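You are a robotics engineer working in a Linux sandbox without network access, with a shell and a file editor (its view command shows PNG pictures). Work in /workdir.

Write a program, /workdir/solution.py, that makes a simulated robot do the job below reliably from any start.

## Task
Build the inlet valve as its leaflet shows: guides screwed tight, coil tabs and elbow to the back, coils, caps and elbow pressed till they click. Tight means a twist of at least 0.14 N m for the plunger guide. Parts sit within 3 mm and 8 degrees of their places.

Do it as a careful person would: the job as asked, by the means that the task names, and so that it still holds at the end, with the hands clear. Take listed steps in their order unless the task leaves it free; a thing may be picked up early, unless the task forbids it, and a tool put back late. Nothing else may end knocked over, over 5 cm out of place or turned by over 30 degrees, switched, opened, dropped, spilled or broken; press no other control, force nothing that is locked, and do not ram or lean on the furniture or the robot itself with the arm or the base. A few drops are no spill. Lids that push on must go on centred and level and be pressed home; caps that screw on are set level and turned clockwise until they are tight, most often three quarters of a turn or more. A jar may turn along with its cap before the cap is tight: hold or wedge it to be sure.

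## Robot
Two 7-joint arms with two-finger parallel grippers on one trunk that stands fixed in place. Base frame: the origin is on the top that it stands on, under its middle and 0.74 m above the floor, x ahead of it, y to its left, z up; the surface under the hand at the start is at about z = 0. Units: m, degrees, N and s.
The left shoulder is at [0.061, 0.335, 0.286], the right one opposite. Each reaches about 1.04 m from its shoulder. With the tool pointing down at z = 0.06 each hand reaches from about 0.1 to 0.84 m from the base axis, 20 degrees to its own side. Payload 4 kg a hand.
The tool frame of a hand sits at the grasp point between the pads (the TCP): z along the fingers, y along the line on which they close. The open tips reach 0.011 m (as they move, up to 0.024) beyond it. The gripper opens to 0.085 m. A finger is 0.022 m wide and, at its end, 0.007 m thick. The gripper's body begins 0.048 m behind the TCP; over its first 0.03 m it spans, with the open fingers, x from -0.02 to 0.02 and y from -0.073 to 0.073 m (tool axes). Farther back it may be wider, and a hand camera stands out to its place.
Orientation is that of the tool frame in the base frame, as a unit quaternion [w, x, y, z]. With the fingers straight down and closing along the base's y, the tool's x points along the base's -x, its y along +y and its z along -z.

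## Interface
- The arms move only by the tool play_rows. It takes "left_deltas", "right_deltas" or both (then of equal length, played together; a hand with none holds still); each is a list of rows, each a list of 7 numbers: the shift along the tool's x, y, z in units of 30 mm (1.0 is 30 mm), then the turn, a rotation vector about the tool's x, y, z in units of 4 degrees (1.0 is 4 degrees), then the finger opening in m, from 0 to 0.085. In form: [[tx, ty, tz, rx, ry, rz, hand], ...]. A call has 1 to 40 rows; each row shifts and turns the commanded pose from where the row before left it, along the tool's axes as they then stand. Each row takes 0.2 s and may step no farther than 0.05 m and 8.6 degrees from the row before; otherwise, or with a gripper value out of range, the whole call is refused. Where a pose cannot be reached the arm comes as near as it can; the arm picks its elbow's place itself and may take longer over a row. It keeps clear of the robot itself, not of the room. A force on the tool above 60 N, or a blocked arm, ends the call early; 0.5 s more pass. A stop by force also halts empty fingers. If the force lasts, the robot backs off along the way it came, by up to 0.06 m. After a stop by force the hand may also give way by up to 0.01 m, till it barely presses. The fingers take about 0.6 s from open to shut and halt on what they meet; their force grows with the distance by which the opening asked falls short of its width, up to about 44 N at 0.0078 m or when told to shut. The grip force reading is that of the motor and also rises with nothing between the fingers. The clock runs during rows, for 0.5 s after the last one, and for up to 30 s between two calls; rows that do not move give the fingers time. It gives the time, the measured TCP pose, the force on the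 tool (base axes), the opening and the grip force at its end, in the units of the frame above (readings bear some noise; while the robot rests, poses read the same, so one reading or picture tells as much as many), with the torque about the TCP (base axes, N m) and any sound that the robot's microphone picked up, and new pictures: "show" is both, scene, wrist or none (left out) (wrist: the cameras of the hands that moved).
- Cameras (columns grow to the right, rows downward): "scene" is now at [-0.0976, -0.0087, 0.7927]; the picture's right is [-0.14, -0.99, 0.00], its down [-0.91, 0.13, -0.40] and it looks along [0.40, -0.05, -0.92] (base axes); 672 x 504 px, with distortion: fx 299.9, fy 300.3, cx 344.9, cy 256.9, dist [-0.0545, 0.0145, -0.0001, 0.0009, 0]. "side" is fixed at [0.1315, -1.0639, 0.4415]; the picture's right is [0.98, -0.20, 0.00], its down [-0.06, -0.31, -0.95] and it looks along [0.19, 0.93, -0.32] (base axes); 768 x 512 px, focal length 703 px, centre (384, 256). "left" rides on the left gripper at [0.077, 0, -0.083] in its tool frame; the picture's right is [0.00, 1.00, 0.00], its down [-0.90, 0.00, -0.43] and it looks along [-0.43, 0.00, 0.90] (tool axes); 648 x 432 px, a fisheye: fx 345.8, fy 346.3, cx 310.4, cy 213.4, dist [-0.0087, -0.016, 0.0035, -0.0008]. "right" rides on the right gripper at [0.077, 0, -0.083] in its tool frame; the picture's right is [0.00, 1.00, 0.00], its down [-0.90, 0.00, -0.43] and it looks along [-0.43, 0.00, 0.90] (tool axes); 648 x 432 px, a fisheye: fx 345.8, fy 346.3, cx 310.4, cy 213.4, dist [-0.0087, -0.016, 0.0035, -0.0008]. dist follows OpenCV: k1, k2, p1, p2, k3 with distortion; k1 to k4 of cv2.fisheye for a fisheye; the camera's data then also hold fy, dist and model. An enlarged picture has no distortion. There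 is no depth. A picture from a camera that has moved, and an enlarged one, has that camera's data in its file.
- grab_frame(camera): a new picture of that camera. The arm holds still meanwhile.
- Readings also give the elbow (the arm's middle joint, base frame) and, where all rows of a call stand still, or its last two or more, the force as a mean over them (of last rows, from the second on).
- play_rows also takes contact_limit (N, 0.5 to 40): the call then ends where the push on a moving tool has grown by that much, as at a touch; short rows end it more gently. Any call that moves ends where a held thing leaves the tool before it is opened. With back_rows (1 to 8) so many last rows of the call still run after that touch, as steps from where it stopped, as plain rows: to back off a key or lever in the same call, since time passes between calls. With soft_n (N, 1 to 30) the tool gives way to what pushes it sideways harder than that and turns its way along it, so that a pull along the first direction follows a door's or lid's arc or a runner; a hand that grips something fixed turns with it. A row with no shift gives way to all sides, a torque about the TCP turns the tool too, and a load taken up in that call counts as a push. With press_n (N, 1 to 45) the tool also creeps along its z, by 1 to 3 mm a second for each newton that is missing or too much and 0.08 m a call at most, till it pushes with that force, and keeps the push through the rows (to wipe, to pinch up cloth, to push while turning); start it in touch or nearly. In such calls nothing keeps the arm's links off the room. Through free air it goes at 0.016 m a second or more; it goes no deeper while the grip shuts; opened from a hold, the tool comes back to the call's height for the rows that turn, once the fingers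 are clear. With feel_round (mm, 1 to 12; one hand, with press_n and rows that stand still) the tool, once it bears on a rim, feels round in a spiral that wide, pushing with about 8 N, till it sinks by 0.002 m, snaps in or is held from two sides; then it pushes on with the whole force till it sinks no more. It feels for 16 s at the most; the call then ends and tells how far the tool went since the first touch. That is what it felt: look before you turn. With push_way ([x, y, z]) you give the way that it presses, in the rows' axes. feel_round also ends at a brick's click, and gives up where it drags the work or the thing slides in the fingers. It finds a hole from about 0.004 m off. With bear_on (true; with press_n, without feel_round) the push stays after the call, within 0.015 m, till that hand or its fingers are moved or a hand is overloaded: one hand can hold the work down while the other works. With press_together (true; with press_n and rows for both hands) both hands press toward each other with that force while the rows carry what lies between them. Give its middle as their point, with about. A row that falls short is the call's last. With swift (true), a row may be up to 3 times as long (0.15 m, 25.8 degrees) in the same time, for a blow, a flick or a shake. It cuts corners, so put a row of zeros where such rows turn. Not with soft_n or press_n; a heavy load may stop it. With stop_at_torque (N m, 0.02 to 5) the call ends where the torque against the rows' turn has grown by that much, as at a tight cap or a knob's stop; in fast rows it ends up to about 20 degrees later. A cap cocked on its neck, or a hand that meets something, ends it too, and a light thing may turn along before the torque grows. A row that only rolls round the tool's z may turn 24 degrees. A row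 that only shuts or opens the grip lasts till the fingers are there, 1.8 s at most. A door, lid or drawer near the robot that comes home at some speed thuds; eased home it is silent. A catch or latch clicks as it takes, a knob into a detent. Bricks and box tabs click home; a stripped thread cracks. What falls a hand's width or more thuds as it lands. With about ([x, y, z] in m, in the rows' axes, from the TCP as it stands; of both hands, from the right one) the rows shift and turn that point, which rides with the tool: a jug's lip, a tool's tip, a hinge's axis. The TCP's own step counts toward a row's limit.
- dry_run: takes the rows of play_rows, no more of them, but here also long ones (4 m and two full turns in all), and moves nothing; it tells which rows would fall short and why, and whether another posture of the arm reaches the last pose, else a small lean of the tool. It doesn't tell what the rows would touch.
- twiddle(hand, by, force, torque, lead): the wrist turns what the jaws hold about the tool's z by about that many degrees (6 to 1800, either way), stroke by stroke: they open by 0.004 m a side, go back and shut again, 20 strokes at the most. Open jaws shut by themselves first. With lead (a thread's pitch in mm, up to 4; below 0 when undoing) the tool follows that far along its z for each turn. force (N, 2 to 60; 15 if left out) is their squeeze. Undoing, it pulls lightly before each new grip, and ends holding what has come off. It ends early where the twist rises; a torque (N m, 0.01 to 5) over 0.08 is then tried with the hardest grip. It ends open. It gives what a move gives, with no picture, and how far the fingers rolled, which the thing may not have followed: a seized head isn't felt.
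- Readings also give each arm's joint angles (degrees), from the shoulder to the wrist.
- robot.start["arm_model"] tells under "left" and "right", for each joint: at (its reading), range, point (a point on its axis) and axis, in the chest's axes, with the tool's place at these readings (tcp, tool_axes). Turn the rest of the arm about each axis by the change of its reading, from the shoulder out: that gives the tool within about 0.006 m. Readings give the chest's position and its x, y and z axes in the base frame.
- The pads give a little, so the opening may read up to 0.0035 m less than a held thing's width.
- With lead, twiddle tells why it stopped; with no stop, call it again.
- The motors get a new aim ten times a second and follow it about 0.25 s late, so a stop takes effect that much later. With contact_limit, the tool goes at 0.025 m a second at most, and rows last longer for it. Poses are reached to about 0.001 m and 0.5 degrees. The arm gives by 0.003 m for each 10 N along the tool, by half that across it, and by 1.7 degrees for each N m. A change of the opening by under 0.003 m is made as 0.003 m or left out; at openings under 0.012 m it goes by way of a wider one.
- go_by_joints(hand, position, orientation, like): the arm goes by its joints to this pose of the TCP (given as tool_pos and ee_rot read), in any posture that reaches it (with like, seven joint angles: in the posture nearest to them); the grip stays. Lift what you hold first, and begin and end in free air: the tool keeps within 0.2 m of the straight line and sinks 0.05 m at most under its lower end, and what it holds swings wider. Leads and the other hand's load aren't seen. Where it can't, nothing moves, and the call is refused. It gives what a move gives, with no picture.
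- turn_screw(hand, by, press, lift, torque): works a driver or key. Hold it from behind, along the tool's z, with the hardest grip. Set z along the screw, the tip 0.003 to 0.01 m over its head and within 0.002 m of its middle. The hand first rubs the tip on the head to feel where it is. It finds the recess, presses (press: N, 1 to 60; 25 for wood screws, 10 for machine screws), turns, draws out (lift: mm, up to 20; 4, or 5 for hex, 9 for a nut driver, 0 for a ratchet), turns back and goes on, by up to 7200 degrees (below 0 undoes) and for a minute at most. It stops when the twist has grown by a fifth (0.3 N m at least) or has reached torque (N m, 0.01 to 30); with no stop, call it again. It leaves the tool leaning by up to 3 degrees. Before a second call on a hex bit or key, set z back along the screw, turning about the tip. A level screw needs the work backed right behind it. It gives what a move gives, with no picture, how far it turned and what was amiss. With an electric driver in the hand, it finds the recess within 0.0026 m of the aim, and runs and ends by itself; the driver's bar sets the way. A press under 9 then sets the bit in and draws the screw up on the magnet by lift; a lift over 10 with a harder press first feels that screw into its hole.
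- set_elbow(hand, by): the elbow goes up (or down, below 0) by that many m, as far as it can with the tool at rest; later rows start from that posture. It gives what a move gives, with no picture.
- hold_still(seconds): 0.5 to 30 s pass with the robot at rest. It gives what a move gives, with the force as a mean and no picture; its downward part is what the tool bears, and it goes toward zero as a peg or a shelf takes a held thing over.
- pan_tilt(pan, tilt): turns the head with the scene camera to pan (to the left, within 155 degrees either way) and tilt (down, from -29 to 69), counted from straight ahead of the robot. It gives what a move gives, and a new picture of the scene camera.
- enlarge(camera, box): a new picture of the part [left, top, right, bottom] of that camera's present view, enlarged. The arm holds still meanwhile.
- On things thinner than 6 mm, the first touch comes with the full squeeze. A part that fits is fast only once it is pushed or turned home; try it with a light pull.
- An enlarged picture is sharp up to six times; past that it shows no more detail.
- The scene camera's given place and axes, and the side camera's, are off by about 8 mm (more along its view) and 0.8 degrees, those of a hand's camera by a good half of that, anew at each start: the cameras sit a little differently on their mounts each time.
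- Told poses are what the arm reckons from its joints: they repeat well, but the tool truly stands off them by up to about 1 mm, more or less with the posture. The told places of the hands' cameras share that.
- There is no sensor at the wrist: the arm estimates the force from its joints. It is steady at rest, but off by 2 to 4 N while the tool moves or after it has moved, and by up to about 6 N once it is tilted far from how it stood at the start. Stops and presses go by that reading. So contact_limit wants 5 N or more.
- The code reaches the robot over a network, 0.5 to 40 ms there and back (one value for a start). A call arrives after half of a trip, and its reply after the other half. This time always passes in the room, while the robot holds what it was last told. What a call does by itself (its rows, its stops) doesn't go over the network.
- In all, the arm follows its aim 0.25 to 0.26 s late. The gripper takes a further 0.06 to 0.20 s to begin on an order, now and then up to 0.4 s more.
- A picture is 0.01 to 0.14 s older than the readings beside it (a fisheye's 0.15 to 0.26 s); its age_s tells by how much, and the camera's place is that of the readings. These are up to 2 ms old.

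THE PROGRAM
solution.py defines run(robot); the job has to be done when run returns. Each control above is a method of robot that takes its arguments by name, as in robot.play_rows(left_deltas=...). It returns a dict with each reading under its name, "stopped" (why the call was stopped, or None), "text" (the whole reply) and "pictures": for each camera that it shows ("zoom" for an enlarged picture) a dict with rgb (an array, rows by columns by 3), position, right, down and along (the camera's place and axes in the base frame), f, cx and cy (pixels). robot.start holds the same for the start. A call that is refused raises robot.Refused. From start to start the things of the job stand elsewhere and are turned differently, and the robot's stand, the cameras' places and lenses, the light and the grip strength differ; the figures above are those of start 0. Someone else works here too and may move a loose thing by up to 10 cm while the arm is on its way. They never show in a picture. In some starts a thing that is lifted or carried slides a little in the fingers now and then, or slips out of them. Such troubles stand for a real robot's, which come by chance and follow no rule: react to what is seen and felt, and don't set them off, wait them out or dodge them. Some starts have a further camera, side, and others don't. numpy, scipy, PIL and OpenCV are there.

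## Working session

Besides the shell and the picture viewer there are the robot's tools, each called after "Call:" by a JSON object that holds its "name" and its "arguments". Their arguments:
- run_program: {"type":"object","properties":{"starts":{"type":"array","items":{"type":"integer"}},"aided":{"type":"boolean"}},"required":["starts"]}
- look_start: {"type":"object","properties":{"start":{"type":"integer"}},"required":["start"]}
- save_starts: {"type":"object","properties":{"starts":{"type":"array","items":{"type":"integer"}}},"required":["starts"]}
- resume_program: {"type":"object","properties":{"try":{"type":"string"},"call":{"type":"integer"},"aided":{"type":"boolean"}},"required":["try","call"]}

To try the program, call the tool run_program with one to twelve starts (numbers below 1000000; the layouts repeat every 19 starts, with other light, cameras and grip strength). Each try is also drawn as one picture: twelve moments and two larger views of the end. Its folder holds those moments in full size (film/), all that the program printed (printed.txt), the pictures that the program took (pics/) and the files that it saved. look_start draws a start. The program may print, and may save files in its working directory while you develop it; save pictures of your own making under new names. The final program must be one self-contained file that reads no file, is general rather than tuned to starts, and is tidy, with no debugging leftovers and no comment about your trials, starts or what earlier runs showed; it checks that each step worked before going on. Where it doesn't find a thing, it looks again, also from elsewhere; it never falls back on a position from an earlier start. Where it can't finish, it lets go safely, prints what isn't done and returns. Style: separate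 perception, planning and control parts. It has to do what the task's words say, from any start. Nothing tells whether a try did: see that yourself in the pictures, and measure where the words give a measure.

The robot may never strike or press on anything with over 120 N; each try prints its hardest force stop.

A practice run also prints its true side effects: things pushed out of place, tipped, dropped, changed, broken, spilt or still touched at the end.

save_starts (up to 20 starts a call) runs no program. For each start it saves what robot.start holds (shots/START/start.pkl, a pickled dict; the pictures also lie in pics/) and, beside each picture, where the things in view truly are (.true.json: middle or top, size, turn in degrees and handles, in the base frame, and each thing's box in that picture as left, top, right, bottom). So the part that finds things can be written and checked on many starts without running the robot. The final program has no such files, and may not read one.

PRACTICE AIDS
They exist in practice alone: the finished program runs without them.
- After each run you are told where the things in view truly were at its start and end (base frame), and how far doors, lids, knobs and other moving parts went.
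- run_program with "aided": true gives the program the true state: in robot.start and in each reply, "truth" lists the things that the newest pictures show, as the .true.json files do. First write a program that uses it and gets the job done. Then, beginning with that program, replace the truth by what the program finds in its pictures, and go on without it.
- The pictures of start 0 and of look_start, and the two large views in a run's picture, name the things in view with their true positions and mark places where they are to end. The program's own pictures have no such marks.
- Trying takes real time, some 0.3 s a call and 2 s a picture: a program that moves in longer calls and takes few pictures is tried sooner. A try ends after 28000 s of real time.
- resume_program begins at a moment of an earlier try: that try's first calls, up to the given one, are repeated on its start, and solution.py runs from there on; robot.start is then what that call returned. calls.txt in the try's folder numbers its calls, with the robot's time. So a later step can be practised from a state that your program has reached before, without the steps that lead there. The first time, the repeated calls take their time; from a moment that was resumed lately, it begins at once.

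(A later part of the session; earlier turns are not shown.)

```bash
cd /workdir && wc -l src/* && cat build.sh && cat src/0_head* src/a_* src/b_*
```

```text
    12 src/0_head.py
   357 src/a_geometry.py
   229 src/b_catalogue.py
   162 src/c_views.py
    95 src/d_bench.py
   105 src/d_finding.py
   202 src/d_spotting.py
   147 src/d_studying.py
    80 src/e_kinematics.py
    96 src/f_planning.py
   242 src/f_plans.py
   176 src/g_control.py
   165 src/h_scouting.py
   207 src/i_handling.py
   114 src/j_job.py
  2389 total
#!/bin/sh
# build.sh            -> solution.py (final form)
# build.sh dev/x.py   -> solution.py with the dev file(s) appended
cd /workdir
cat src/0_head.py src/[a-z]_*.py > lib.py
cat lib.py "$@" > solution.py
python3 -c "import ast;ast.parse(open('solution.py').read())" && wc -l solution.py
import contextlib
import copy
import dataclasses
import functools
import itertools

import cv2
import numpy as np
from scipy.optimize import least_squares
from scipy.spatial.transform import Rotation


# ======================================================================================
# Geometry: rigid frames (4 x 4 matrices, metres) and the solids that models are made of
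# ======================================================================================

MM = 0.001
UP = np.array([0.0, 0.0, 1.0])


def unit(v):
    v = np.asarray(v, float)
    return v / np.maximum(np.linalg.norm(v, axis=-1, keepdims=True), 1e-12)


def frame(rotation=None, position=(0.0, 0.0, 0.0)):
    result = np.eye(4)
    if rotation is not None:
        result[:3, :3] = rotation
    result[:3, 3] = position
    return result


def shift(x=0.0, y=0.0, z=0.0):
    return frame(None, (x, y, z))


def turn(axis, degrees):
    """A turn about 'x', 'y', 'z' or a vector."""
    axis = np.eye(3)["xyz".index(axis)] if isinstance(axis, str) else unit(axis)
    return frame(Rotation.from_rotvec(axis * np.radians(degrees)).as_matrix())


def turns(axis, degrees):
    """A stack of frames, turned about 'x', 'y' or 'z' by each of the angles."""
    angles = np.radians(np.asarray(degrees, float))
    first, second = ("xyz".index(axis) + 1) % 3, ("xyz".index(axis) + 2) % 3
    result = np.tile(np.eye(4), angles.shape + (1, 1))
    result[..., first, first] = result[..., second, second] = np.cos(angles)
    result[..., second, first], result[..., first, second] = np.sin(angles), -np.sin(angles)
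    return result


def shifts(vectors):
    """A stack of frames, shifted by each of the vectors."""
    result = np.tile(np.eye(4), np.shape(vectors)[:-1] + (1, 1))
    result[..., :3, 3] = vectors
    return result


def raised(poses, height):
    return shift(z=height) @ poses


def turn_onto(a, b):
    """The shortest turn that takes direction a to direction b."""
    axis = np.cross(a, b)
    if np.linalg.norm(axis) < 1e-9:
        axis = np.cross(a, (0.3, 0.5, 0.8))
    return turn(axis, angle_between(a, b))


def angle_between(a, b):
    return np.degrees(np.arccos(np.clip(np.sum(unit(a) * unit(b), axis=-1), -1.0, 1.0)))


def wrapped(degrees):
    return (degrees + 180.0) % 360.0 - 180.0


def heading(pose):
    """The direction of a frame's x axis as seen from above, in degrees."""
    return np.degrees(np.arctan2(pose[..., 1, 0], pose[..., 0, 0]))


def uphill(pose):
    """The direction about a frame's own z axis that points most nearly up, in degrees."""
    return np.degrees(np.arctan2(pose[2, 1], pose[2, 0]))


def inverse(pose):
    return np.linalg.inv(pose)


def carry(pose, points):
    """Points taken through one frame, or through each of a stack of frames."""
    moved = points @ np.swapaxes(pose[..., :3, :3], -1, -2)
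    return moved + (pose[:3, 3] if pose.ndim == 2 else pose[..., None, :3, 3])


def small_move(vector):
    """The frame for three shifts and a rotation vector."""
    return frame(Rotation.from_rotvec(vector[3:]).as_matrix(), vector[:3])


def move_between(a, b):
    """The shifts and the rotation vector that lead from frame a to frame b, in a's axes."""
    step = inverse(a) @ b
    return np.concatenate([step[:3, 3], Rotation.from_matrix(step[:3, :3]).as_rotvec()])


def apart(a, b):
    """The distance and the angle in degrees between two frames."""
    move = move_between(a, b)
    return np.linalg.norm(move[:3]), np.degrees(np.linalg.norm(move[3:]))


def between(a, b, share):
    """The frame that lies a share of the straight way from a to b."""
    return a @ small_move(move_between(a, b) * share)


def ramp(value, zero, one):
    """Runs from 0 to 1 as the value goes from the one mark to the other."""
    return np.clip((value - zero) / (one - zero), 0.0, 1.0)


def spaced(low, high, step):
    """The middles of equal cells, none longer than step, between two values."""
    count = max(1, int(np.ceil(abs(high - low) / step)))
    return low + (np.arange(count) + 0.5) * (high - low) / count


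class Turned:
    """A solid of revolution about the z axis.

    The outline is a closed loop of (radius, height) in mm that runs outward along the bottom
    and up the outside. A word among the corners names the paint of the stretches that follow.
    """

    CELL = 0.1 * MM

    def __init__(self, *outline):
        corners, self.paints, paint = [], [], "plain"
        for item in outline:
            if isinstance(item, str):
                paint = item
            else:
                corners.append(item)
                self.paints.append(paint)
        self.corners = np.array(corners, float) * MM
        self.floor = self.corners[:, 1].min() - 2 * MM
        loop = np.vstack([self.corners, self.corners * (-1, 1)]) - (0.0, self.floor)
        middle = int((loop[:, 0].max() + 2 * MM) / self.CELL)
        mask = np.zeros((int((loop[:, 1].max() + 2 * MM) / self.CELL), 2 * middle + 1), np.uint8)
        for half in np.split(loop, 2):
            cv2.fillPoly(mask, [np.rint(half / self.CELL + (middle, 0)).astype(np.int32)], 1)
        field = cv2.distanceTransform(1 - mask, cv2.DIST_L2, 5) - cv2.distanceTransform(mask, cv2.DIST_L2, 5)
        self.field = field[:, middle:] * self.CELL

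    def stretches(self):
        for i, paint in enumerate(self.paints):
            a, b = self.corners[i], self.corners[(i + 1) % len(self.paints)]
            if max(a[0], b[0]) > 0:
                yield a, b, unit((b[1] - a[1], a[0] - b[0])), paint

    def distance(self, points):
        row = (points[..., 2] - self.floor) / self.CELL
        column = np.hypot(points[..., 0], points[..., 1]) / self.CELL
        rows, columns = self.field.shape
        near_row, near_column = np.clip(row, 0, rows - 1), np.minimum(column, columns - 1)
        beyond = np.hypot(row - near_row, column - near_column) * self.CELL
        return self.field[(near_row + 0.5).astype(int), (near_column + 0.5).astype(int)] + beyond

    def lines(self, eye, step):
        """Points, with directions, on the creases and on the outline as seen from the eye."""
        points, directions = [], []
        for radius, height in self.corners[self.corners[:, 0] > 0]:
            around = spaced(0, 2 * np.pi, step / radius)
            c, s = np.cos(around), np.sin(around)
            points.append(np.stack([radius * c, radius * s, np.full_like(c, height)], 1))
            directions.append(np.stack([-s, c, 0 * c], 1))
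        for a, b, normal, _ in self.stretches():
            reach = normal[0] * np.hypot(eye[0], eye[1])
            offset = normal[0] * a[0] + normal[1] * (a[1] - eye[2])
            if normal[0] < 0.1 or abs(offset) >= reach:
                continue
            along = a + spaced(0, 1, step / np.linalg.norm(b - a))[:, None] * (b - a)
            for side in (-1, 1):
                around = np.arctan2(eye[1], eye[0]) + side * np.arccos(offset / reach)
                lift = np.array([[np.cos(around), np.sin(around), 0], [0, 0, 1]])
                points.append(along @ lift)
                directions.append(np.tile(unit((b - a) @ lift), (len(along), 1)))
        return np.vstack(points), np.vstack(directions)

    def lattice(self, step):
        """Points round each of its corners."""
        around = spaced(0, 2 * np.pi, min(step / self.corners[:, 0].max(), 0.4))
        return np.array([(radius * np.cos(a), radius * np.sin(a), z) for radius, z in self.corners for a in around])

    def skin(self, step):
        """Patches of the surface: (points, normals scaled by their area, paint)."""
        for a, b, normal, paint in self.stretches():
            length = np.linalg.norm(b - a)
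            shares = spaced(0, 1, step / length)
            for radius, height in a + shares[:, None] * (b - a):
                around = spaced(0, 2 * np.pi, step / radius) + height / step
                c, s, one = np.cos(around), np.sin(around), np.ones(len(around))
                area = length / len(shares) * 2 * np.pi * radius / len(around)
                points = np.stack([radius * c, radius * s, height * one], 1)
                normals = np.stack([normal[0] * c, normal[0] * s, normal[1] * one], 1)
                yield points, area * normals, paint


class Block:
    """A box between two corners (mm), with its edges rounded by a radius."""

    def __init__(self, low, high, paint="plain", rounding=0.0):
        low, high = np.array(low, float) * MM, np.array(high, float) * MM
        self.middle, self.half = (low + high) / 2, np.abs(high - low) / 2
        self.paint, self.rounding = paint, rounding * MM

    def distance(self, points):
        out = np.abs(points - self.middle) - self.half + self.rounding
        return np.linalg.norm(np.maximum(out, 0), axis=-1) + np.minimum(out.max(-1), 0) - self.rounding

    def lines(self, eye, step):
        points, directions = [np.zeros((0, 3))], [np.zeros((0, 3))]
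        core = self.half - self.rounding
        for axis, first, second in itertools.product(range(3), (-1, 1), (-1, 1)):
            direction, corner = np.eye(3)[axis], np.roll((0, first, second), axis)
            anchor = self.middle + corner * core
            bulge = unit(np.cross(direction, eye - anchor))
            bulge *= 1 if bulge @ corner > 0 else -1
            if np.any(bulge * corner < 0):
                if self.rounding > 1 * MM:
                    continue
                bulge = unit(corner)
            along = spaced(-core[axis], core[axis], step)
            points.append(anchor + self.rounding * bulge + along[:, None] * direction)
            directions.append(np.tile(direction, (len(along), 1)))
        return np.vstack(points), np.vstack(directions)

    def lattice(self, step):
        """Points all over the surface, with its edges and corners among them."""
        ranges = [np.linspace(-1, 1, int(np.ceil(2 * h / step)) + 1) for h in self.half]
        points = np.array(list(itertools.product(*ranges)))
        points = points[np.abs(points).max(1) == 1] * self.half
        core = np.clip(points, self.rounding - self.half, self.half - self.rounding)
        return self.middle + core + self.rounding * unit(points - core)

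    def skin(self, step):
        for axis, side in itertools.product(range(3), (-1, 1)):
            ranges = [spaced(-h, h, step) for h in self.half]
            ranges[axis] = [side * self.half[axis]]
            points = np.array(list(itertools.product(*ranges))) + self.middle
            area = 4 * np.prod(self.half) / self.half[axis] / len(points)
            yield points, np.tile(side * area * np.eye(3)[axis], (len(points), 1)), self.paint


class Placed:
    """A solid moved to another place."""

    def __init__(self, solid, place):
        self.solid, self.place, self.from_owner = solid, place, inverse(place)

    def distance(self, points):
        return self.solid.distance(carry(self.from_owner, points))

    def lines(self, eye, step):
        points, directions = self.solid.lines(carry(self.from_owner, eye), step)
        return carry(self.place, points), directions @ self.place[:3, :3].T

    def lattice(self, step):
        return carry(self.place, self.solid.lattice(step))

    def skin(self, step):
        for points, normals, paint in self.solid.skin(step):
            yield carry(self.place, points), normals @ self.place[:3, :3].T, paint


class Cloud:
    """Points in small clusters, each with a ball round it."""

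    def __init__(self, points):
        groups = [points]
        while len(groups[0]) > 32:
            groups = [half for group in groups
                      for half in np.array_split(group[np.argsort(group[:, np.ptp(group, axis=0).argmax()])], 2)]
        self.points = np.array([np.resize(group, groups[0].shape) for group in groups])
        self.middles = (self.points.min(1) + self.points.max(1)) / 2
        self.radii = np.linalg.norm(self.points - self.middles[:, None], axis=-1).max(1)

    def lowest(self, poses):
        return (poses[..., 2, :3] @ self.points.reshape(-1, 3).T).min(-1) + poses[..., 2, 3]

    def clearance(self, poses, obstacles, enough=15 * MM):
        """For each pose of the cloud, its least distance from any (model, pose), up to what is enough."""
        gaps = np.full(len(poses), enough)
        for model, pose in obstacles:
            local = inverse(pose) @ poses
            middles = carry(local, self.middles)
            which, cluster = np.nonzero(np.linalg.norm(middles - model.bounds[0], axis=-1) - self.radii
                                        < model.bounds[1] + enough)
            for solid in model.solids if len(which) else ():
                near = solid.distance(middles[which, cluster]) - self.radii[cluster] < gaps[which] + 2 * MM
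                points = carry(local[which[near]], self.points[cluster[near]])
                np.minimum.at(gaps, which[near], solid.distance(points).min(1))
        return gaps


class Model:
    """A rigid thing made of solids."""

    def __init__(self, solids, step=1.5 * MM, floor=None):
        self.solids, self.step = [*solids, floor] if floor else solids, step
        self.floor = floor      # one more solid, on which other things may lie

    def lattices(self):
        return [solid.lattice(max(self.step, 20 * MM)) for solid in self.solids if solid is not self.floor]

    def bounds(self):
        """The middle and the radius of a ball round the whole of it."""
        points = self.skin(2 * self.step)[0]
        middle = (points.min(0) + points.max(0)) / 2
        return middle, np.linalg.norm(points - middle, axis=1).max() + self.step

    def distance(self, points):
        return np.min([solid.distance(points) for solid in self.solids], axis=0)

    def lowest(self, pose):
        return carry(pose, np.vstack(self.lattices))[:, 2].min()

    def hides(self, points, eye):
        """Whether this thing stands between each point and the eye (both in its own frame)."""
        middle, radius = self.bounds
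        rays = unit(eye - points)
        nearest = np.sum((middle - points) * rays, axis=1)
        depth = np.sqrt(np.maximum(radius ** 2 - np.sum((middle - points) ** 2, axis=1) + nearest ** 2, 0))
        travelled = np.maximum(nearest - depth, 0.6 * MM)
        end = np.minimum(nearest + depth, np.linalg.norm(eye - points, axis=1))
        hidden = np.zeros(len(points), bool)
        going = np.flatnonzero(travelled < end)
        for _ in range(40):
            if not len(going):
                break
            gap = self.distance(points[going] + travelled[going, None] * rays[going])
            hidden[going] = gap < -0.2 * MM
            travelled[going] += np.maximum(gap, 0.7 * MM)
            going = going[~hidden[going] & (travelled[going] < end[going])]
        return hidden

    def lines(self, eye):
        """The points of its edges that can be seen from the eye, with their directions."""
        found = [solid.lines(eye, self.step) for solid in self.solids]
        points, directions = (np.vstack(column) for column in zip(*found))
        seen = ~self.hides(points, eye)
        return points[seen], directions[seen]

    @functools.lru_cache(maxsize=None)
    def skin(self, step):
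        """Points, area-scaled normals and paints of the outer surface."""
        patches = [patch for solid in self.solids for patch in solid.skin(step)]
        points, normals = (np.vstack([patch[i] for patch in patches]) for i in (0, 1))
        paints = np.concatenate([[patch[2]] * len(patch[0]) for patch in patches])
        outside = self.distance(points + 0.4 * MM * unit(normals)) > 0.1 * MM
        return points[outside], normals[outside], paints[outside]


# ======================================================================================
# Catalogue: the shapes of the parts, the valve, the board and the hand (sizes in mm)
# ======================================================================================

@dataclasses.dataclass(eq=False)
class Hold:
    """Where the pads may pinch a part: between them lie the contact points, in its own frame."""

    width: float
    contacts: np.ndarray
    closing: tuple = None       # the line on which they close; None for any across the z axis


def along_axis(width, low, high):
    return Hold(width * MM, np.outer(spaced(low, high, 1.0), UP) * MM)


def across_faces(width, middle, radius, closing):
    ring = [(radius * np.cos(a), radius * np.sin(a), 0) for a in spaced(0, 2 * np.pi, 0.5)]
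    return Hold(width * MM, (carry(turn_onto(UP, closing), np.array(ring)) + middle) * MM, closing)


@dataclasses.dataclass(eq=False)
class Kind:
    """A sort of thing. Its own z axis points up when it sits in the valve."""

    name: str
    model: Model
    colour: str                 # the paint that gives it away in a picture
    rests: tuple = ((0, 0),)    # how it may lie, handiest first: (tilt about y, after a spin about z)
    holds: tuple = ()
    round: bool = True          # whether a spin about z leaves it as it was
    height: float = 0.0
    delicate: bool = False
    reversible: bool = False    # whether its two ends are alike
    righting: float = 0.0       # the tilt from which it falls back upright by itself
    press_opening: float = 0.0  # the opening at which both finger tips bear on its top
    side_width: float = 0.0     # how wide it is along y, if it has to face a certain way
    unsteady: float = 0.0       # what it costs to stand it up on the board

    @property
    def flip(self):
        return shift(z=self.height) @ turn("y", 180)


def coil_kind(colour):
    pins = [Block((23, y - 0.4, 16.4), (32, y + 0.4, 22.6)) for y in (-4.5, 4.5)]
    body = Turned("steel", (8.3, 0), (16, 0), (16, 2), colour, (15.7, 2.01), "steel", (15.7, 30), (16, 30.01),
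                  (16, 32), "shade", (6.9, 32), "steel", (6.9, 1.4))
    model = Model([body, Block((12, -8.8, 12), (23.3, 8.8, 27.1), colour, 0.7), *pins])
    rests = [(0, 0), *itertools.product((90, 45, 135), (-65, 65)), (45, 0), (45, 180), (90, 180), (180, 0)]
    return Kind(f"{colour} coil", model, colour, tuple(rests), (along_axis(32, 0, 32),), False, 32 * MM,
                press_opening=18 * MM, side_width=32 * MM)


def cap_kind(colour):
    model = Model([Turned(colour, (13.7, 0), (16.25, 0), (16.25, 32), (15.4, 33), (0, 33), (0, 31), (13.7, 31))])
    rests = ((0, 0), (90, 0), (25, 0), (155, 0), (180, 0))
    return Kind(f"{colour} cap", model, colour, rests, (along_axis(32.5, 0, 32),), height=33 * MM)


def elbow_kind():
    barbs = [corner for z in (14.95, 20.7, 26.45) for corner in ((5.4, z), (6.3, z + 0.01))]
    model = Model([Block((-9, -9, 12), (9, 9, 34), "yellow", 2.7),
                   Turned("yellow", (0, 0), (4.7, 0), (6, 1.3), (6, 13), (0, 13)),
                   Placed(Turned("yellow", (0, 8), (5.4, 8), *barbs, (5.4, 32.2), (0, 32.2)),
                          shift(z=25 * MM) @ turn("y", 90))])
    holds = (across_faces(41.2, (11.6, 0, 25), 4, (1, 0, 0)), across_faces(18, (0, 0, 27), 4, (0, 1, 0)),
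             across_faces(34, (0, 0, 17), 3.5, (0, 0, 1)))
    rests = ((90, 90), (90, -90), (90, 180), (180, 0), (35, 0))
    return Kind("elbow", model, "yellow", rests, holds, False, 34 * MM, side_width=18 * MM)


ELBOW = elbow_kind()
DIAPHRAGM = Kind(
    "diaphragm",
    Model([Turned("black", (0, 0), (10.05, 0), (10.85, 0.8), (10.85, 3), "white", (6.9, 3), (6.9, 15), (5.3, 15),
                  "shade", (4.2, 13.9), (4.2, 7), (0, 7))], MM),
    "black", ((0, 0), (108, 0), (25, 0), (47, 0), (75, 0), (180, 0)), (along_axis(13.8, 4, 15),),
    height=15 * MM, delicate=True, righting=35)
PLUNGER = Kind(
    "plunger", Model([Turned("steel", (0, 0), (3, 0), (4, 1), (4, 29), (3, 30), (0, 30))], MM),
    "steel", ((0, 0), (90, 0)), (along_axis(8, 1, 29),), height=30 * MM, reversible=True, unsteady=4)
GUIDE = Kind(
    "guide",
    Model([Turned("black", (15.1, 0), (17.4, 0), (17.4, 18.7), (16.8, 18.71), (16.8, 21.2), "steel", (6.55, 21.2),
                  (6.55, 56.2), (4.75, 58), "black", (0, 58), (0, 19), (15.1, 19))]),
    "black", ((0, 0), (106, 0), (25, 0), (85, 0), (126, 0)),
    (along_axis(13.1, 23, 56), along_axis(35.4, 0, 19)), height=58 * MM)
SCREEN = Kind(
    "screen",
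    Model([Turned("green", (0, 0), (7.8, 0), (9, 1.2), (9, 6), (12.3, 6), (12.3, 8.6), "steel", (7.5, 8.6),
                  (7.4, 18), (5.1, 20), (0, 20))], MM),
    "green", ((0, 0), (60, 0), (30, 0), (118, 0), (180, 0)), (along_axis(15, 9.5, 18),),
    height=20 * MM, delicate=True, righting=20)
COILS = {colour: coil_kind(colour) for colour in ("red", "blue")}
CAPS = {colour: cap_kind(colour) for colour in ("red", "blue")}
HOLDERS = [Kind("holder", Model([Turned("brown", (inner, 0), (outer, 0), (outer, height), (inner, height))], MM),
                "brown") for inner, outer, height in ((6.8, 10.8, 14), (4.7, 8.7, 8))]

LOOSE_KINDS = [ELBOW, *COILS.values(), *CAPS.values(), SCREEN, *HOLDERS, GUIDE, DIAPHRAGM, PLUNGER]

# The valve's frame: on the board under its middle, x to the back, y to the hot side.
SIDES = {"red": 34, "blue": -34}
SEAT_X, INLET_X, OUTLET_X = 16, -32, 48
PLATE_HALF, PLATE_TOP = np.array([65, 71]) * MM, 14 * MM
THREAD_PITCH = 1.5 * MM
TIGHT = 0.14                    # N m


def valve_kind():
    def at(x, y, *outline):
        return Placed(Turned(*outline), shift(x * MM, y * MM))

    def socket(foot, top, outer, inner, floor, chamfer):
        return ("white", (0, foot), (outer, foot), (outer, top), (inner + chamfer, top), "shade",
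                (inner, top - chamfer), (inner, floor), (0, floor))

    solids = [Block((-3, -54, 14), (35, 54, 33), "white", 2.5), Block((33, -11, 14), (60, 11, 23), "white", 1.5),
              at(OUTLET_X, 0, *socket(22, 37, 10.55, 6.15, 23, 1.2))]
    for colour, y in SIDES.items():
        solids += [at(SEAT_X, y, *socket(32, 46, 14.1, 11.4, 40.4, 1)),
                   at(INLET_X, y, *socket(23, 41, 13.25, 9.25, 27, 1)),
                   at(INLET_X, y, colour, (0, 14), (16.45, 14), (16.45, 24), (0, 24)),
                   at(SEAT_X, np.sign(y) * 62, (0, 14), (3.8, 14), (3.8, 15.2), (3, 16), (0, 16)),
                   Block((-18, y - 7.8, 14), (-1, y + 7.8, 23.8), "white", 1.5),
                   Block((-62.3, y - 15, 14), (-51.5, y + 15, 14.3), colour)]
    return Kind("valve", Model(solids, 2 * MM, Block((-65, -71, 0), (65, 71, 14))), "red", round=False)


VALVE = valve_kind()

# The board's frame: on the table under its middle. The leaflet stands behind it.
BOARD_TOP, RAIL_WIDTH = 11 * MM, 12 * MM
BOARD_HALF = np.array([160, 370]) * MM
BOARD = Model([Block((-160, 358, 0), (160, 370, 33)), Block((-160, -370, 0), (160, -358, 33))], 4 * MM,
              Block((-160, -370, 0), (160, 370, 11)))
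ROOM = Model([Block((168, -900, 0), (600, 900, 120)), Block((215, -900, 0), (600, 900, 280)),
              Block((370, -900, 0), (600, 900, 900)), Block((-500, 690, 0), (600, 900, 900))], 0.1,
             Block((-500, -900, -200), (600, 900, 0)))

# What each arm has to keep off, in the base frame: the head's pole, both arms' feet, the other arm at rest.
OUTWARD = {"left": 1, "right": -1}
FEET = Model([Block((-50, -50, -20), (85, 50, 60), rounding=10), Block((-50, -40, 0), (40, 40, 900), rounding=30),
              *(Block((12, y - 48, -50), (108, y + 48, 340), rounding=47) for y in (-330, 330))], 0.05)
ROBOT = {side: Model([*FEET.solids, Block((5, -sign * 275, 200), (120, -sign * 395, 780), rounding=55),
                      Block((240, -sign * 360, 445), (460, -sign * 580, 900), rounding=70)], 0.05)
         for side, sign in OUTWARD.items()}


@dataclasses.dataclass(eq=False)
class Step:
    """One part of the leaflet: where the part ends in the valve, and how it gets there."""

    kind: Kind
    where: str
    home: np.ndarray
    clear: float                # how far above its home it is free of all that it goes over or into
    entry: float                # how far above its home the close fit begins
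    proud: float                # how far above its home it may stay when it is only set in
    lean: float                 # how far the hand may lean from upright to set it in
    fastening: str              # None, "click" or "screw"

    def __str__(self):
        return f"{self.kind.name} ({self.where})"


def leaflet():
    def step(kind, where, place, heights, lean, fastening=None):
        return Step(kind, where, shifts(np.array(place) * MM), *np.array(heights) * MM, lean, fastening)

    def pair(kinds, where, x, z, *rest):
        return [step(kinds[colour] if isinstance(kinds, dict) else kinds, f"{colour} {where}", (x, y, z), *rest)
                for colour, y in SIDES.items()]

    return [step(ELBOW, "outlet", (OUTLET_X, 0, 25), (12, 12, 7), 65, "click"),
            *pair(DIAPHRAGM, "seat", SEAT_X, 40.4, (6, 6, 1.5), 85),
            *pair(PLUNGER, "seat", SEAT_X, 47.4, (8, 8, 1.5), 70),
            *pair(GUIDE, "seat", SEAT_X, 37.8, (40, 21, 6.5), 0, "screw"),
            *pair(COILS, "seat", SEAT_X, 59.2, (37, 37, 6), 0, "click"),
            *pair(SCREEN, "inlet", INLET_X, 34.3, (7, 7, 1.5), 85),
            *pair(CAPS, "inlet", INLET_X, 24.2, (30, 19, 7), 0, "click")]


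LEAFLET = leaflet()


def covered(step, fitted):
    """Whether the part of a later step sits over that of this one."""
    return any(other.where == step.where for other in LEAFLET[LEAFLET.index(step) + 1:] if other in fitted)


@functools.lru_cache(maxsize=None)
def valve_with(steps):
    """The valve with the parts of these steps at home in it."""
    bare = [solid for solid in VALVE.model.solids if solid is not VALVE.model.floor]
    parts = [Placed(solid, step.home) for step in steps for solid in step.kind.model.solids]
    return dataclasses.replace(VALVE, model=Model(bare + parts, VALVE.model.step, VALVE.model.floor))


# The hand, in its tool frame.
PAD_HALF_WIDTH = 11 * MM
FULL_OPENING = 85 * MM
ARM_GIVE = 0.3 * MM             # for each newton along the tool
TOOL_DOWN = frame(np.diag([-1.0, 1.0, -1.0]))
CAMERA_ON_TOOL = frame(np.array([[0, -0.9026, -0.4305], [1, 0, 0], [0, -0.4305, 0.9026]]), (0.077, 0, -0.083))


def tip_reach(opening):
    """How far the finger tips lie beyond the tool's point."""
    return np.interp(opening / MM, (0, 14, 24, 36, 45, 56, 85), (23.6, 24, 23.6, 22.5, 21.5, 19.5, 11)) * MM


@functools.lru_cache(maxsize=None)
def hand_shape(opening_mm):
    """The fingers as a model, and points all over the hand and the wrist."""
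    gap, tip = opening_mm / 2, tip_reach(opening_mm * MM) / MM
    fingers = [(Block((-x, side * inner, low), (x, side * outer, high)), step) for side in (-1, 1)
               for x, inner, outer, low, high, step in (
                   (11, gap, gap + 7, tip - 6, tip, 3), (11, gap, gap + 13, tip - 38, tip - 6, 5),
                   (19, max(gap - 8, 1), gap + 28, tip - 58, tip - 38, 8))]
    reach = max(gap + 28, 64)
    body = [(Block((-20, -reach, -85), (20, reach, tip - 58)), 13), (Block((-55, -18, -118), (-20, 18, -82)), 15),
            (Block((62, -15, -115), (98, 15, -81)), 12), (Block((35, -47, -163), (80, 47, -140)), 24),
            (Block((-38, -38, -220), (38, 38, -85)), 26), (Block((-48, -48, -355), (48, 48, -220)), 34)]
    points = np.vstack([block.lattice(step * MM) for block, step in fingers + body])
    return Model([block for block, _ in fingers]), points
```

```bash
cd /workdir && cat src/e_* src/f_planning*
```

```text
# ======================================================================================
# Planning: what the arms can reach, what is in the way, and routes
# ======================================================================================

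class Kinematics:
    """An arm with its elbow straight up. Angles count in degrees about +z and +y in turn."""

    def __init__(self, model, chest):
        move, points, axes = chest, [], []
        for at, point, axis in zip(model["at"], np.array(model["point"]), np.array(model["axis"])):
            points.append(carry(move, point))
            axes.append(move[:3, :3] @ axis)
            move = move @ shifts(point) @ turn(axis, -at) @ shifts(-point)
        tool = move @ frame(np.array(model["tool_axes"]).T, model["tcp"])
        self.signs = np.sign(np.array(axes)[:, 1:].sum(1))
        self.shoulder = np.array([*points[0][:2], points[1][2]])
        self.upper, self.fore = points[3][2] - points[1][2], points[5][2] - points[3][2]
        self.aside = points[5][1] - points[0][1]
        self.hand = shifts(-points[5]) @ tool

    def pose(self, angles):
        base, lift, _, bend, twist, pitch, roll = np.moveaxis(angles, -1, 0)
        return (shifts(self.shoulder) @ turns("z", base) @ turns("y", lift) @ shift(0, self.aside, self.upper)
                @ turns("y", bend) @ shift(z=self.fore) @ turns("z", twist) @ turns("y", pitch) @ turns("z", roll)
                @ self.hand)

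    def postures(self, poses):
        """The angles for each pose, with the wrist folded one way and the other."""
        wrists = poses @ inverse(self.hand)
        x, y, z = np.moveaxis(wrists[..., :3, 3] - self.shoulder, -1, 0)
        out = np.sqrt(np.maximum(x * x + y * y - self.aside ** 2, 1e-6))
        base = np.degrees(np.arctan2(y, x) - np.arctan2(self.aside, out))
        cosine = (out * out + z * z - self.upper ** 2 - self.fore ** 2) / (2 * self.upper * self.fore)
        bend = np.arccos(np.clip(cosine, -1, 1))
        lift = np.arctan2(out, z) - np.arctan2(self.fore * np.sin(bend), self.upper + self.fore * np.cos(bend))
        rest = turns("y", -np.degrees(lift + bend)) @ turns("z", -base) @ wrists
        twist = np.degrees(np.arctan2(rest[..., 1, 2], rest[..., 0, 2]))
        pitch = np.degrees(np.arccos(np.clip(rest[..., 2, 2], -1, 1)))
        roll = np.degrees(np.arctan2(rest[..., 2, 1], -rest[..., 2, 0]))
        arm = [base, np.degrees(lift), 0 * base, np.degrees(bend)]
        return np.stack([np.stack(arm + [twist, pitch, roll], -1),
                         np.stack(arm + [wrapped(twist + 180), -pitch, wrapped(roll + 180)], -1)], -2)

    @staticmethod
    def awkwardness(angles):
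        """About 0 for an easy posture, 1 and more near the joints' ends, infinite beyond them."""
        base, _, _, bend, twist, pitch, roll = np.moveaxis(np.abs(angles), -1, 0)
        near = np.stack([ramp(base, 90, 150), ramp(bend, 132, 143), ramp(bend, 55, 15), ramp(twist, 80, 165),
                         ramp(pitch, 98, 114), ramp(roll, 130, 168)])
        return np.where(near.max(0) < 1, 2 * (near ** 2).sum(0) + 0.5 * ramp(pitch, 20, 0), np.inf)

    def strain(self, poses):
        return self.awkwardness(self.postures(poses)).min(-1)

    def posture_near(self, pose, joints):
        """The angles for a pose that are most like these readings of the joints."""
        now, postures = np.array(joints) * self.signs, self.postures(pose)
        postures[:, 4::2] = now[4::2] + wrapped(postures[:, 4::2] - now[4::2])
        return postures[np.argmin(np.abs(postures - now)[:, 4:].sum(1))]

    def postures_after(self, first, pose):
        """The usable angles for a pose, the handiest to go on to first."""
        postures = self.postures(pose)
        costs = self.awkwardness(postures) + np.abs(postures - first).sum(1) / 200
        return [postures[i] for i in np.argsort(costs) if np.isfinite(costs[i]) or i == np.argmin(costs)]

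    def way(self, first, last):
        """Tool poses between two postures: the wrist's joints turn evenly, and the tool goes round the shoulder."""
        shares = np.linspace(0, 1, 3 + int(np.abs(last - first).max() / 10))[1:, None]
        ends = self.pose(np.array([first, last]))[:, :3, 3] - self.shoulder
        polar = np.stack([np.hypot(ends[:, 0], ends[:, 1]), np.arctan2(ends[:, 1], ends[:, 0]), ends[:, 2]], 1)
        out, around, up = (polar[0] + shares * (polar[1] - polar[0])).T
        angles = first + shares * (last - first)
        for _ in range(8):
            poses = self.pose(angles)
            poses[:, :3, 3] = self.shoulder + np.stack([out * np.cos(around), out * np.sin(around), up], 1)
            angles[:, :4] += 0.5 * (self.postures(poses)[:, 0, :4] - angles[:, :4])
        return list(poses)


@functools.lru_cache(maxsize=None)
def bare_hand(opening_mm):
    return Cloud(hand_shape(opening_mm)[1])


def hand_cloud(opening, load=None):
    """Points all over the hand, and over the part that it carries (a Thing in the tool frame)."""
    if load is None:
        return bare_hand(round(opening / MM))
    return Cloud(np.vstack([hand_shape(round(opening / MM))[1], carry(load.pose, load.kind.model.skin(3 * MM)[0])]))


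def lean(poses):
    """How far the tool points away from straight down."""
    return angle_between(poses[..., :3, 2], -UP)


def camera_place(tool):
    return (tool @ CAMERA_ON_TOOL)[..., :3, 3]


def share_hidden(blinds, target, size, eye):
    around = target + size * np.vstack([np.eye(3), -np.eye(3)[:2], np.zeros(3)]) / 2
    return np.mean(np.any([np.zeros(len(around))] + [
        model.hides(carry(inverse(pose), around), carry(inverse(pose), eye)) for model, pose in blinds], axis=0))


def vantage(arm, bench, target, distance, slant, seen_from=(), size=20 * MM):
    """A tool pose from which the hand camera sees the target beside the fingers, and its cost.

    slant is the wanted angle between the line of sight and the vertical; seen_from lists the
    places of earlier views, which the new one should differ from.
    """
    spot = carry(CAMERA_ON_TOOL, distance * turn("x", 12)[:3, 2])
    own_slant = angle_between(spot - CAMERA_ON_TOOL[:3, 3], UP)
    headings, slants = (grid.ravel() for grid in np.meshgrid(range(0, 360, 15), slant + np.arange(-24, 25, 12)))
    poses = shifts(target) @ turns("z", headings) @ turns("y", own_slant - slants) @ TOOL_DOWN @ shifts(-spot)
    eyes = camera_place(poses)
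    cost = arm.kinematics.strain(poses) + np.abs(slants - slant) / 20
    cost += angle_between(poses[:, :3, 0], arm.pose[:3, 0]) / 200
    for eye in seen_from:
        cost += 3 * ramp(angle_between(eyes - target, eye - target), 40, 0)
    cost[arm.cloud.clearance(poses, bench.obstacles(arm.side)) < 12 * MM] = np.inf
    tried, blinds = np.argsort(cost)[:16], bench.blinds(target, size)
    cost = cost[tried] + [3 * share_hidden(blinds, target, size, eye) for eye in eyes[tried]]
    return poses[tried[cost.argmin()]], cost.min()


def crossings(arm, start, goal):
    """Ways from one pose to another: by the wrist's joints, straight, and by way of the middle of the bench."""
    kinematics = arm.kinematics
    first = kinematics.posture_near(start, arm.joints)
    lasts = kinematics.postures_after(first, goal)
    for last in lasts:
        yield kinematics.way(first, last)[:-1]
    yield stepped([start, goal], 45 * MM, 10)[:-1]
    for last, (x, y) in itertools.product(lasts, ((0.32, 0.05), (0.3, -0.1), (0.38, 0.2))):
        middle = kinematics.postures(shift(x, y * OUTWARD[arm.side], 0.14) @ TOOL_DOWN)[0]
        middle[6] = (first[6] + last[6]) / 2
        yield kinematics.way(first, middle) + kinematics.way(middle, last)[:-1]


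def routes(arm, bench, goal):
    """Free ways to the goal as lists of poses: straight if that is short, else up, across and down."""
    start, obstacles, cloud = arm.pose, bench.obstacles(arm.side), arm.cloud

    def free(way):
        poses = np.array(stepped(way, 15 * MM, 6))
        bends = arm.kinematics.postures(poses)[:, 0, 3]
        margin = min(12 * MM, cloud.clearance(np.array([way[0], way[-1]]), obstacles).min() - 1 * MM)
        return bends.max() < max(139, bends[0], bends[-1]) + 1.5 and cloud.clearance(poses, obstacles).min() >= margin

    def above(floor, pose):
        return raised(pose, max(floor - cloud.lowest(pose), 0))

    if np.all(np.less(apart(start, goal), (30 * MM, 20))) and free([start, goal]):
        yield [goal]
    for floor in (0.06, 0.085, 0.125, 0.17):
        up, over = above(floor, start), above(floor, goal)
        if floor > 0.12 or cloud.clearance(np.array([up, over]), [thing.body for thing in bench.things]).min() > 11 * MM:
            for across in crossings(arm, up, over):
                way = [up, *(above(floor, pose) for pose in across), over]
                if free(way):
                    yield way + [goal]


def stepped(poses, stride, swing):
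    """The poses after the first, with enough more between them to keep each step small."""
    result = []
    for a, b in zip(poses, poses[1:]):
        distance, angle = apart(a, b)
        count = max(1, int(np.ceil(max(distance / stride, angle / swing))))
        result += [between(a, b, (i + 1) / count) for i in range(count)]
    return result
```

```bash
cd /workdir && cat src/g_* 
```

```text
# ======================================================================================
# Control: moving an arm, gripping and taking pictures
# ======================================================================================

class Arm:
    """One arm with its hand and camera. Both arms share the dict of the latest readings."""

    def __init__(self, robot, side, readings):
        self.robot, self.side, self.readings = robot, side, readings
        chest = frame(np.array(readings["chest axes"]).T, readings["chest position"])
        self.kinematics = Kinematics(robot.start["arm_model"][side], chest)
        self.lens = robot.start["pictures"][side]
        self.mounting = np.eye(4)
        self.opening = FULL_OPENING
        self.parked = False
        self.grey = None        # the board's tone in the latest picture that showed it
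        self.sounds = []
        self.held_width = 0.0
        self.load = None        # the Thing in the fingers, with its pose in the tool frame

    def call(self, control, **arguments):
        try:
            reply = getattr(self.robot, control)(**arguments)
        except self.robot.Refused as refusal:
            raise Setback(f"{control} was refused: {refusal}") from None
        self.readings.update(reply)
        if reply.get("heard"):
            self.sounds.append(str(reply["heard"]))
        return reply

    def reading(self, name):
        return np.array(self.readings[f"{self.side}_{name}"])

    @property
    def pose(self):
        return frame(Rotation.from_quat(np.roll(self.reading("ee_rot"), -1)).as_matrix(), self.reading("tool_pos"))

    @property
    def joints(self):
        return self.reading("joint angles")

    @property
    def gap(self):
        return self.opening if self.load is None else self.held_width

    @property
    def cloud(self):
        return hand_cloud(self.gap, self.load)

    def rows(self, moves):
        """The argument that has this hand make steps of three shifts and a rotation vector each."""
        scale = np.repeat([30 * MM, np.radians(4)], 3)
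        return {f"{self.side}_deltas": [[*map(float, move / scale), float(self.opening)] for move in moves]}

    def moves(self, poses, stride=45 * MM, swing=8):
        way = [self.pose] + stepped([self.pose, *poses], stride, swing)
        return [move_between(a, b) for a, b in zip(way, way[1:])]

    def play(self, moves, **options):
        """Plays steps until they end or a call stops."""
        for first in range(0, len(moves), 40):
            reply = self.call("play_rows", **self.rows(moves[first:first + 40]), **options)
            if reply["stopped"]:
                break
        return reply

    def follow(self, poses, stride=45 * MM, swing=8):
        return self.play(self.moves(poses, stride, swing) + [np.zeros(6)])

    def stay(self, rows, **options):
        return self.play(np.zeros((rows, 6)), **options)

    def is_at(self, pose, distance=3 * MM, angle=2.0):
        return np.all(np.less(apart(self.pose, pose), (distance, angle)))

    def can_follow(self, poses):
        every = 1 + len(poses) // 40
        reply = self.call("dry_run", **self.rows(self.moves(poses[::-every][::-1], 1.0, 180)))
        return not reply.get(f"{self.side} hand would fall short")

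    def travel(self, bench, goal, onward=None):
        """Goes to a pose in free air, in a posture from which the hand can go on to another."""
        self.parked = False
        onward = [] if onward is None else [onward]
        for _ in range(3):
            way = next((way for way in itertools.islice(routes(self, bench, goal), 8)
                        if len(way) == 1 or self.can_follow(way + onward)), None)
            if way is None:
                self.unwind(bench)
                continue
            poses = np.array(stepped([self.pose, *way], 45 * MM, 8))
            if all(map(self.advance, np.array_split(poses, 1 + len(poses) // 9))):
                return
        raise Setback(f"the {self.side} arm does not reach its goal")

    def advance(self, poses):
        """Goes through a few poses, then lifts the elbow, which tends to swing out; tells whether it got there."""
        stopped = self.follow(poses, 49 * MM, 8.5)["stopped"]
        if stopped:
            raise Setback(f"the {self.side} arm was stopped on its way: {stopped}")
        self.raise_elbow()
        return self.is_at(poses[-1], 5 * MM, 3)

    def raise_elbow(self):
        lift = self.kinematics.postures(self.pose)[0, 1]
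        highest = self.kinematics.shoulder[2] + self.kinematics.upper * np.cos(np.radians(lift))
        if self.reading("elbow")[2] < highest - 15 * MM:
            self.call("set_elbow", hand=self.side, by=0.3)

    def unwind(self, bench=None):
        """Goes by the joints to its resting posture, with the elbow up and room in the wrist."""
        if bench:
            self.rise(max(0.16 - self.cloud.lowest(self.pose), 0))
        angles = self.resting_angles()
        goal = self.kinematics.pose(angles)
        self.call("go_by_joints", hand=self.side, position=goal[:3, 3].tolist(),
                  orientation=np.roll(Rotation.from_matrix(goal[:3, :3]).as_quat(), 1).tolist(),
                  like=(angles * self.kinematics.signs).tolist())

    def resting_angles(self):
        roll = np.clip(self.joints[6] * self.kinematics.signs[6], -100, 100)
        return np.array([25 * OUTWARD[self.side], 0, 0, 75, 0, 100, roll])

    def park(self, bench):
        if not self.parked:
            self.travel(bench, self.kinematics.pose(self.resting_angles()))
            self.parked = True

    def settle(self, goal):
        """Makes a short move, and then good what it fell short by."""
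        for _ in range(3):
            if self.is_at(goal, 0.3 * MM, 0.4):
                break
            stopped = self.follow([goal])["stopped"]
            if stopped:
                raise Setback(f"the {self.side} hand was stopped: {stopped}")
        if not self.is_at(goal, 1.5 * MM, 1.5):
            raise Setback(f"the {self.side} hand fell short of its goal")

    def lower(self, goal, slowly=6 * MM):
        """Goes to a pose, the last of the way slowly, unless it touches something; tells how far above it is."""
        near = raised(goal, np.clip(self.pose[2, 3] - goal[2, 3], 0, slowly))
        self.play(self.moves([near, *stepped([near, goal], 1.5 * MM, 2)], 5 * MM, 2), contact_limit=7)
        return self.pose[2, 3] - goal[2, 3]

    def rise(self, height):
        return self.follow([raised(self.pose, height)], 15 * MM)

    def press(self, force, rows=8, **options):
        """Pushes straight down."""
        return self.stay(rows, press_n=force, push_way=(-self.pose[2, :3]).tolist(), **options)

    def grip(self, opening):
        self.opening = float(np.clip(opening, 0, FULL_OPENING))
        self.stay(2)
        return float(self.reading("width"))

    def let_go(self, opening):
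        self.load = None
        self.grip(opening)

    def picture(self, bench, target, radius):
        """An enlarged view of a ball round the target."""
        sight = carry(inverse(self.pose @ CAMERA_ON_TOOL @ self.mounting), target)
        focal, size = self.lens["f"], np.array(self.lens["rgb"].shape[1::-1])
        middle = (self.lens["cx"], self.lens["cy"]) + focal * unit(sight[:2]) * np.radians(angle_between(sight, UP))
        half = int(np.clip(focal * np.arctan(radius / np.linalg.norm(sight)), 54, size.min() / 2 - 1))
        middle = np.clip(np.rint(middle), half, size - half).astype(int)
        reply = self.call("enlarge", camera=self.side, box=[*map(int, middle - half), *map(int, middle + half)])
        view = View(reply["pictures"]["zoom"], self.pose, self.mounting)
        view.blinds = [(hand_shape(round(self.gap / MM))[0], self.pose)]
        view.distance, tone = np.linalg.norm(sight), board_grey(view, bench)
        view.grey = self.grey = tone if tone is not None else self.grey if self.grey is not None else np.full(3, 4.5)
        return view
```

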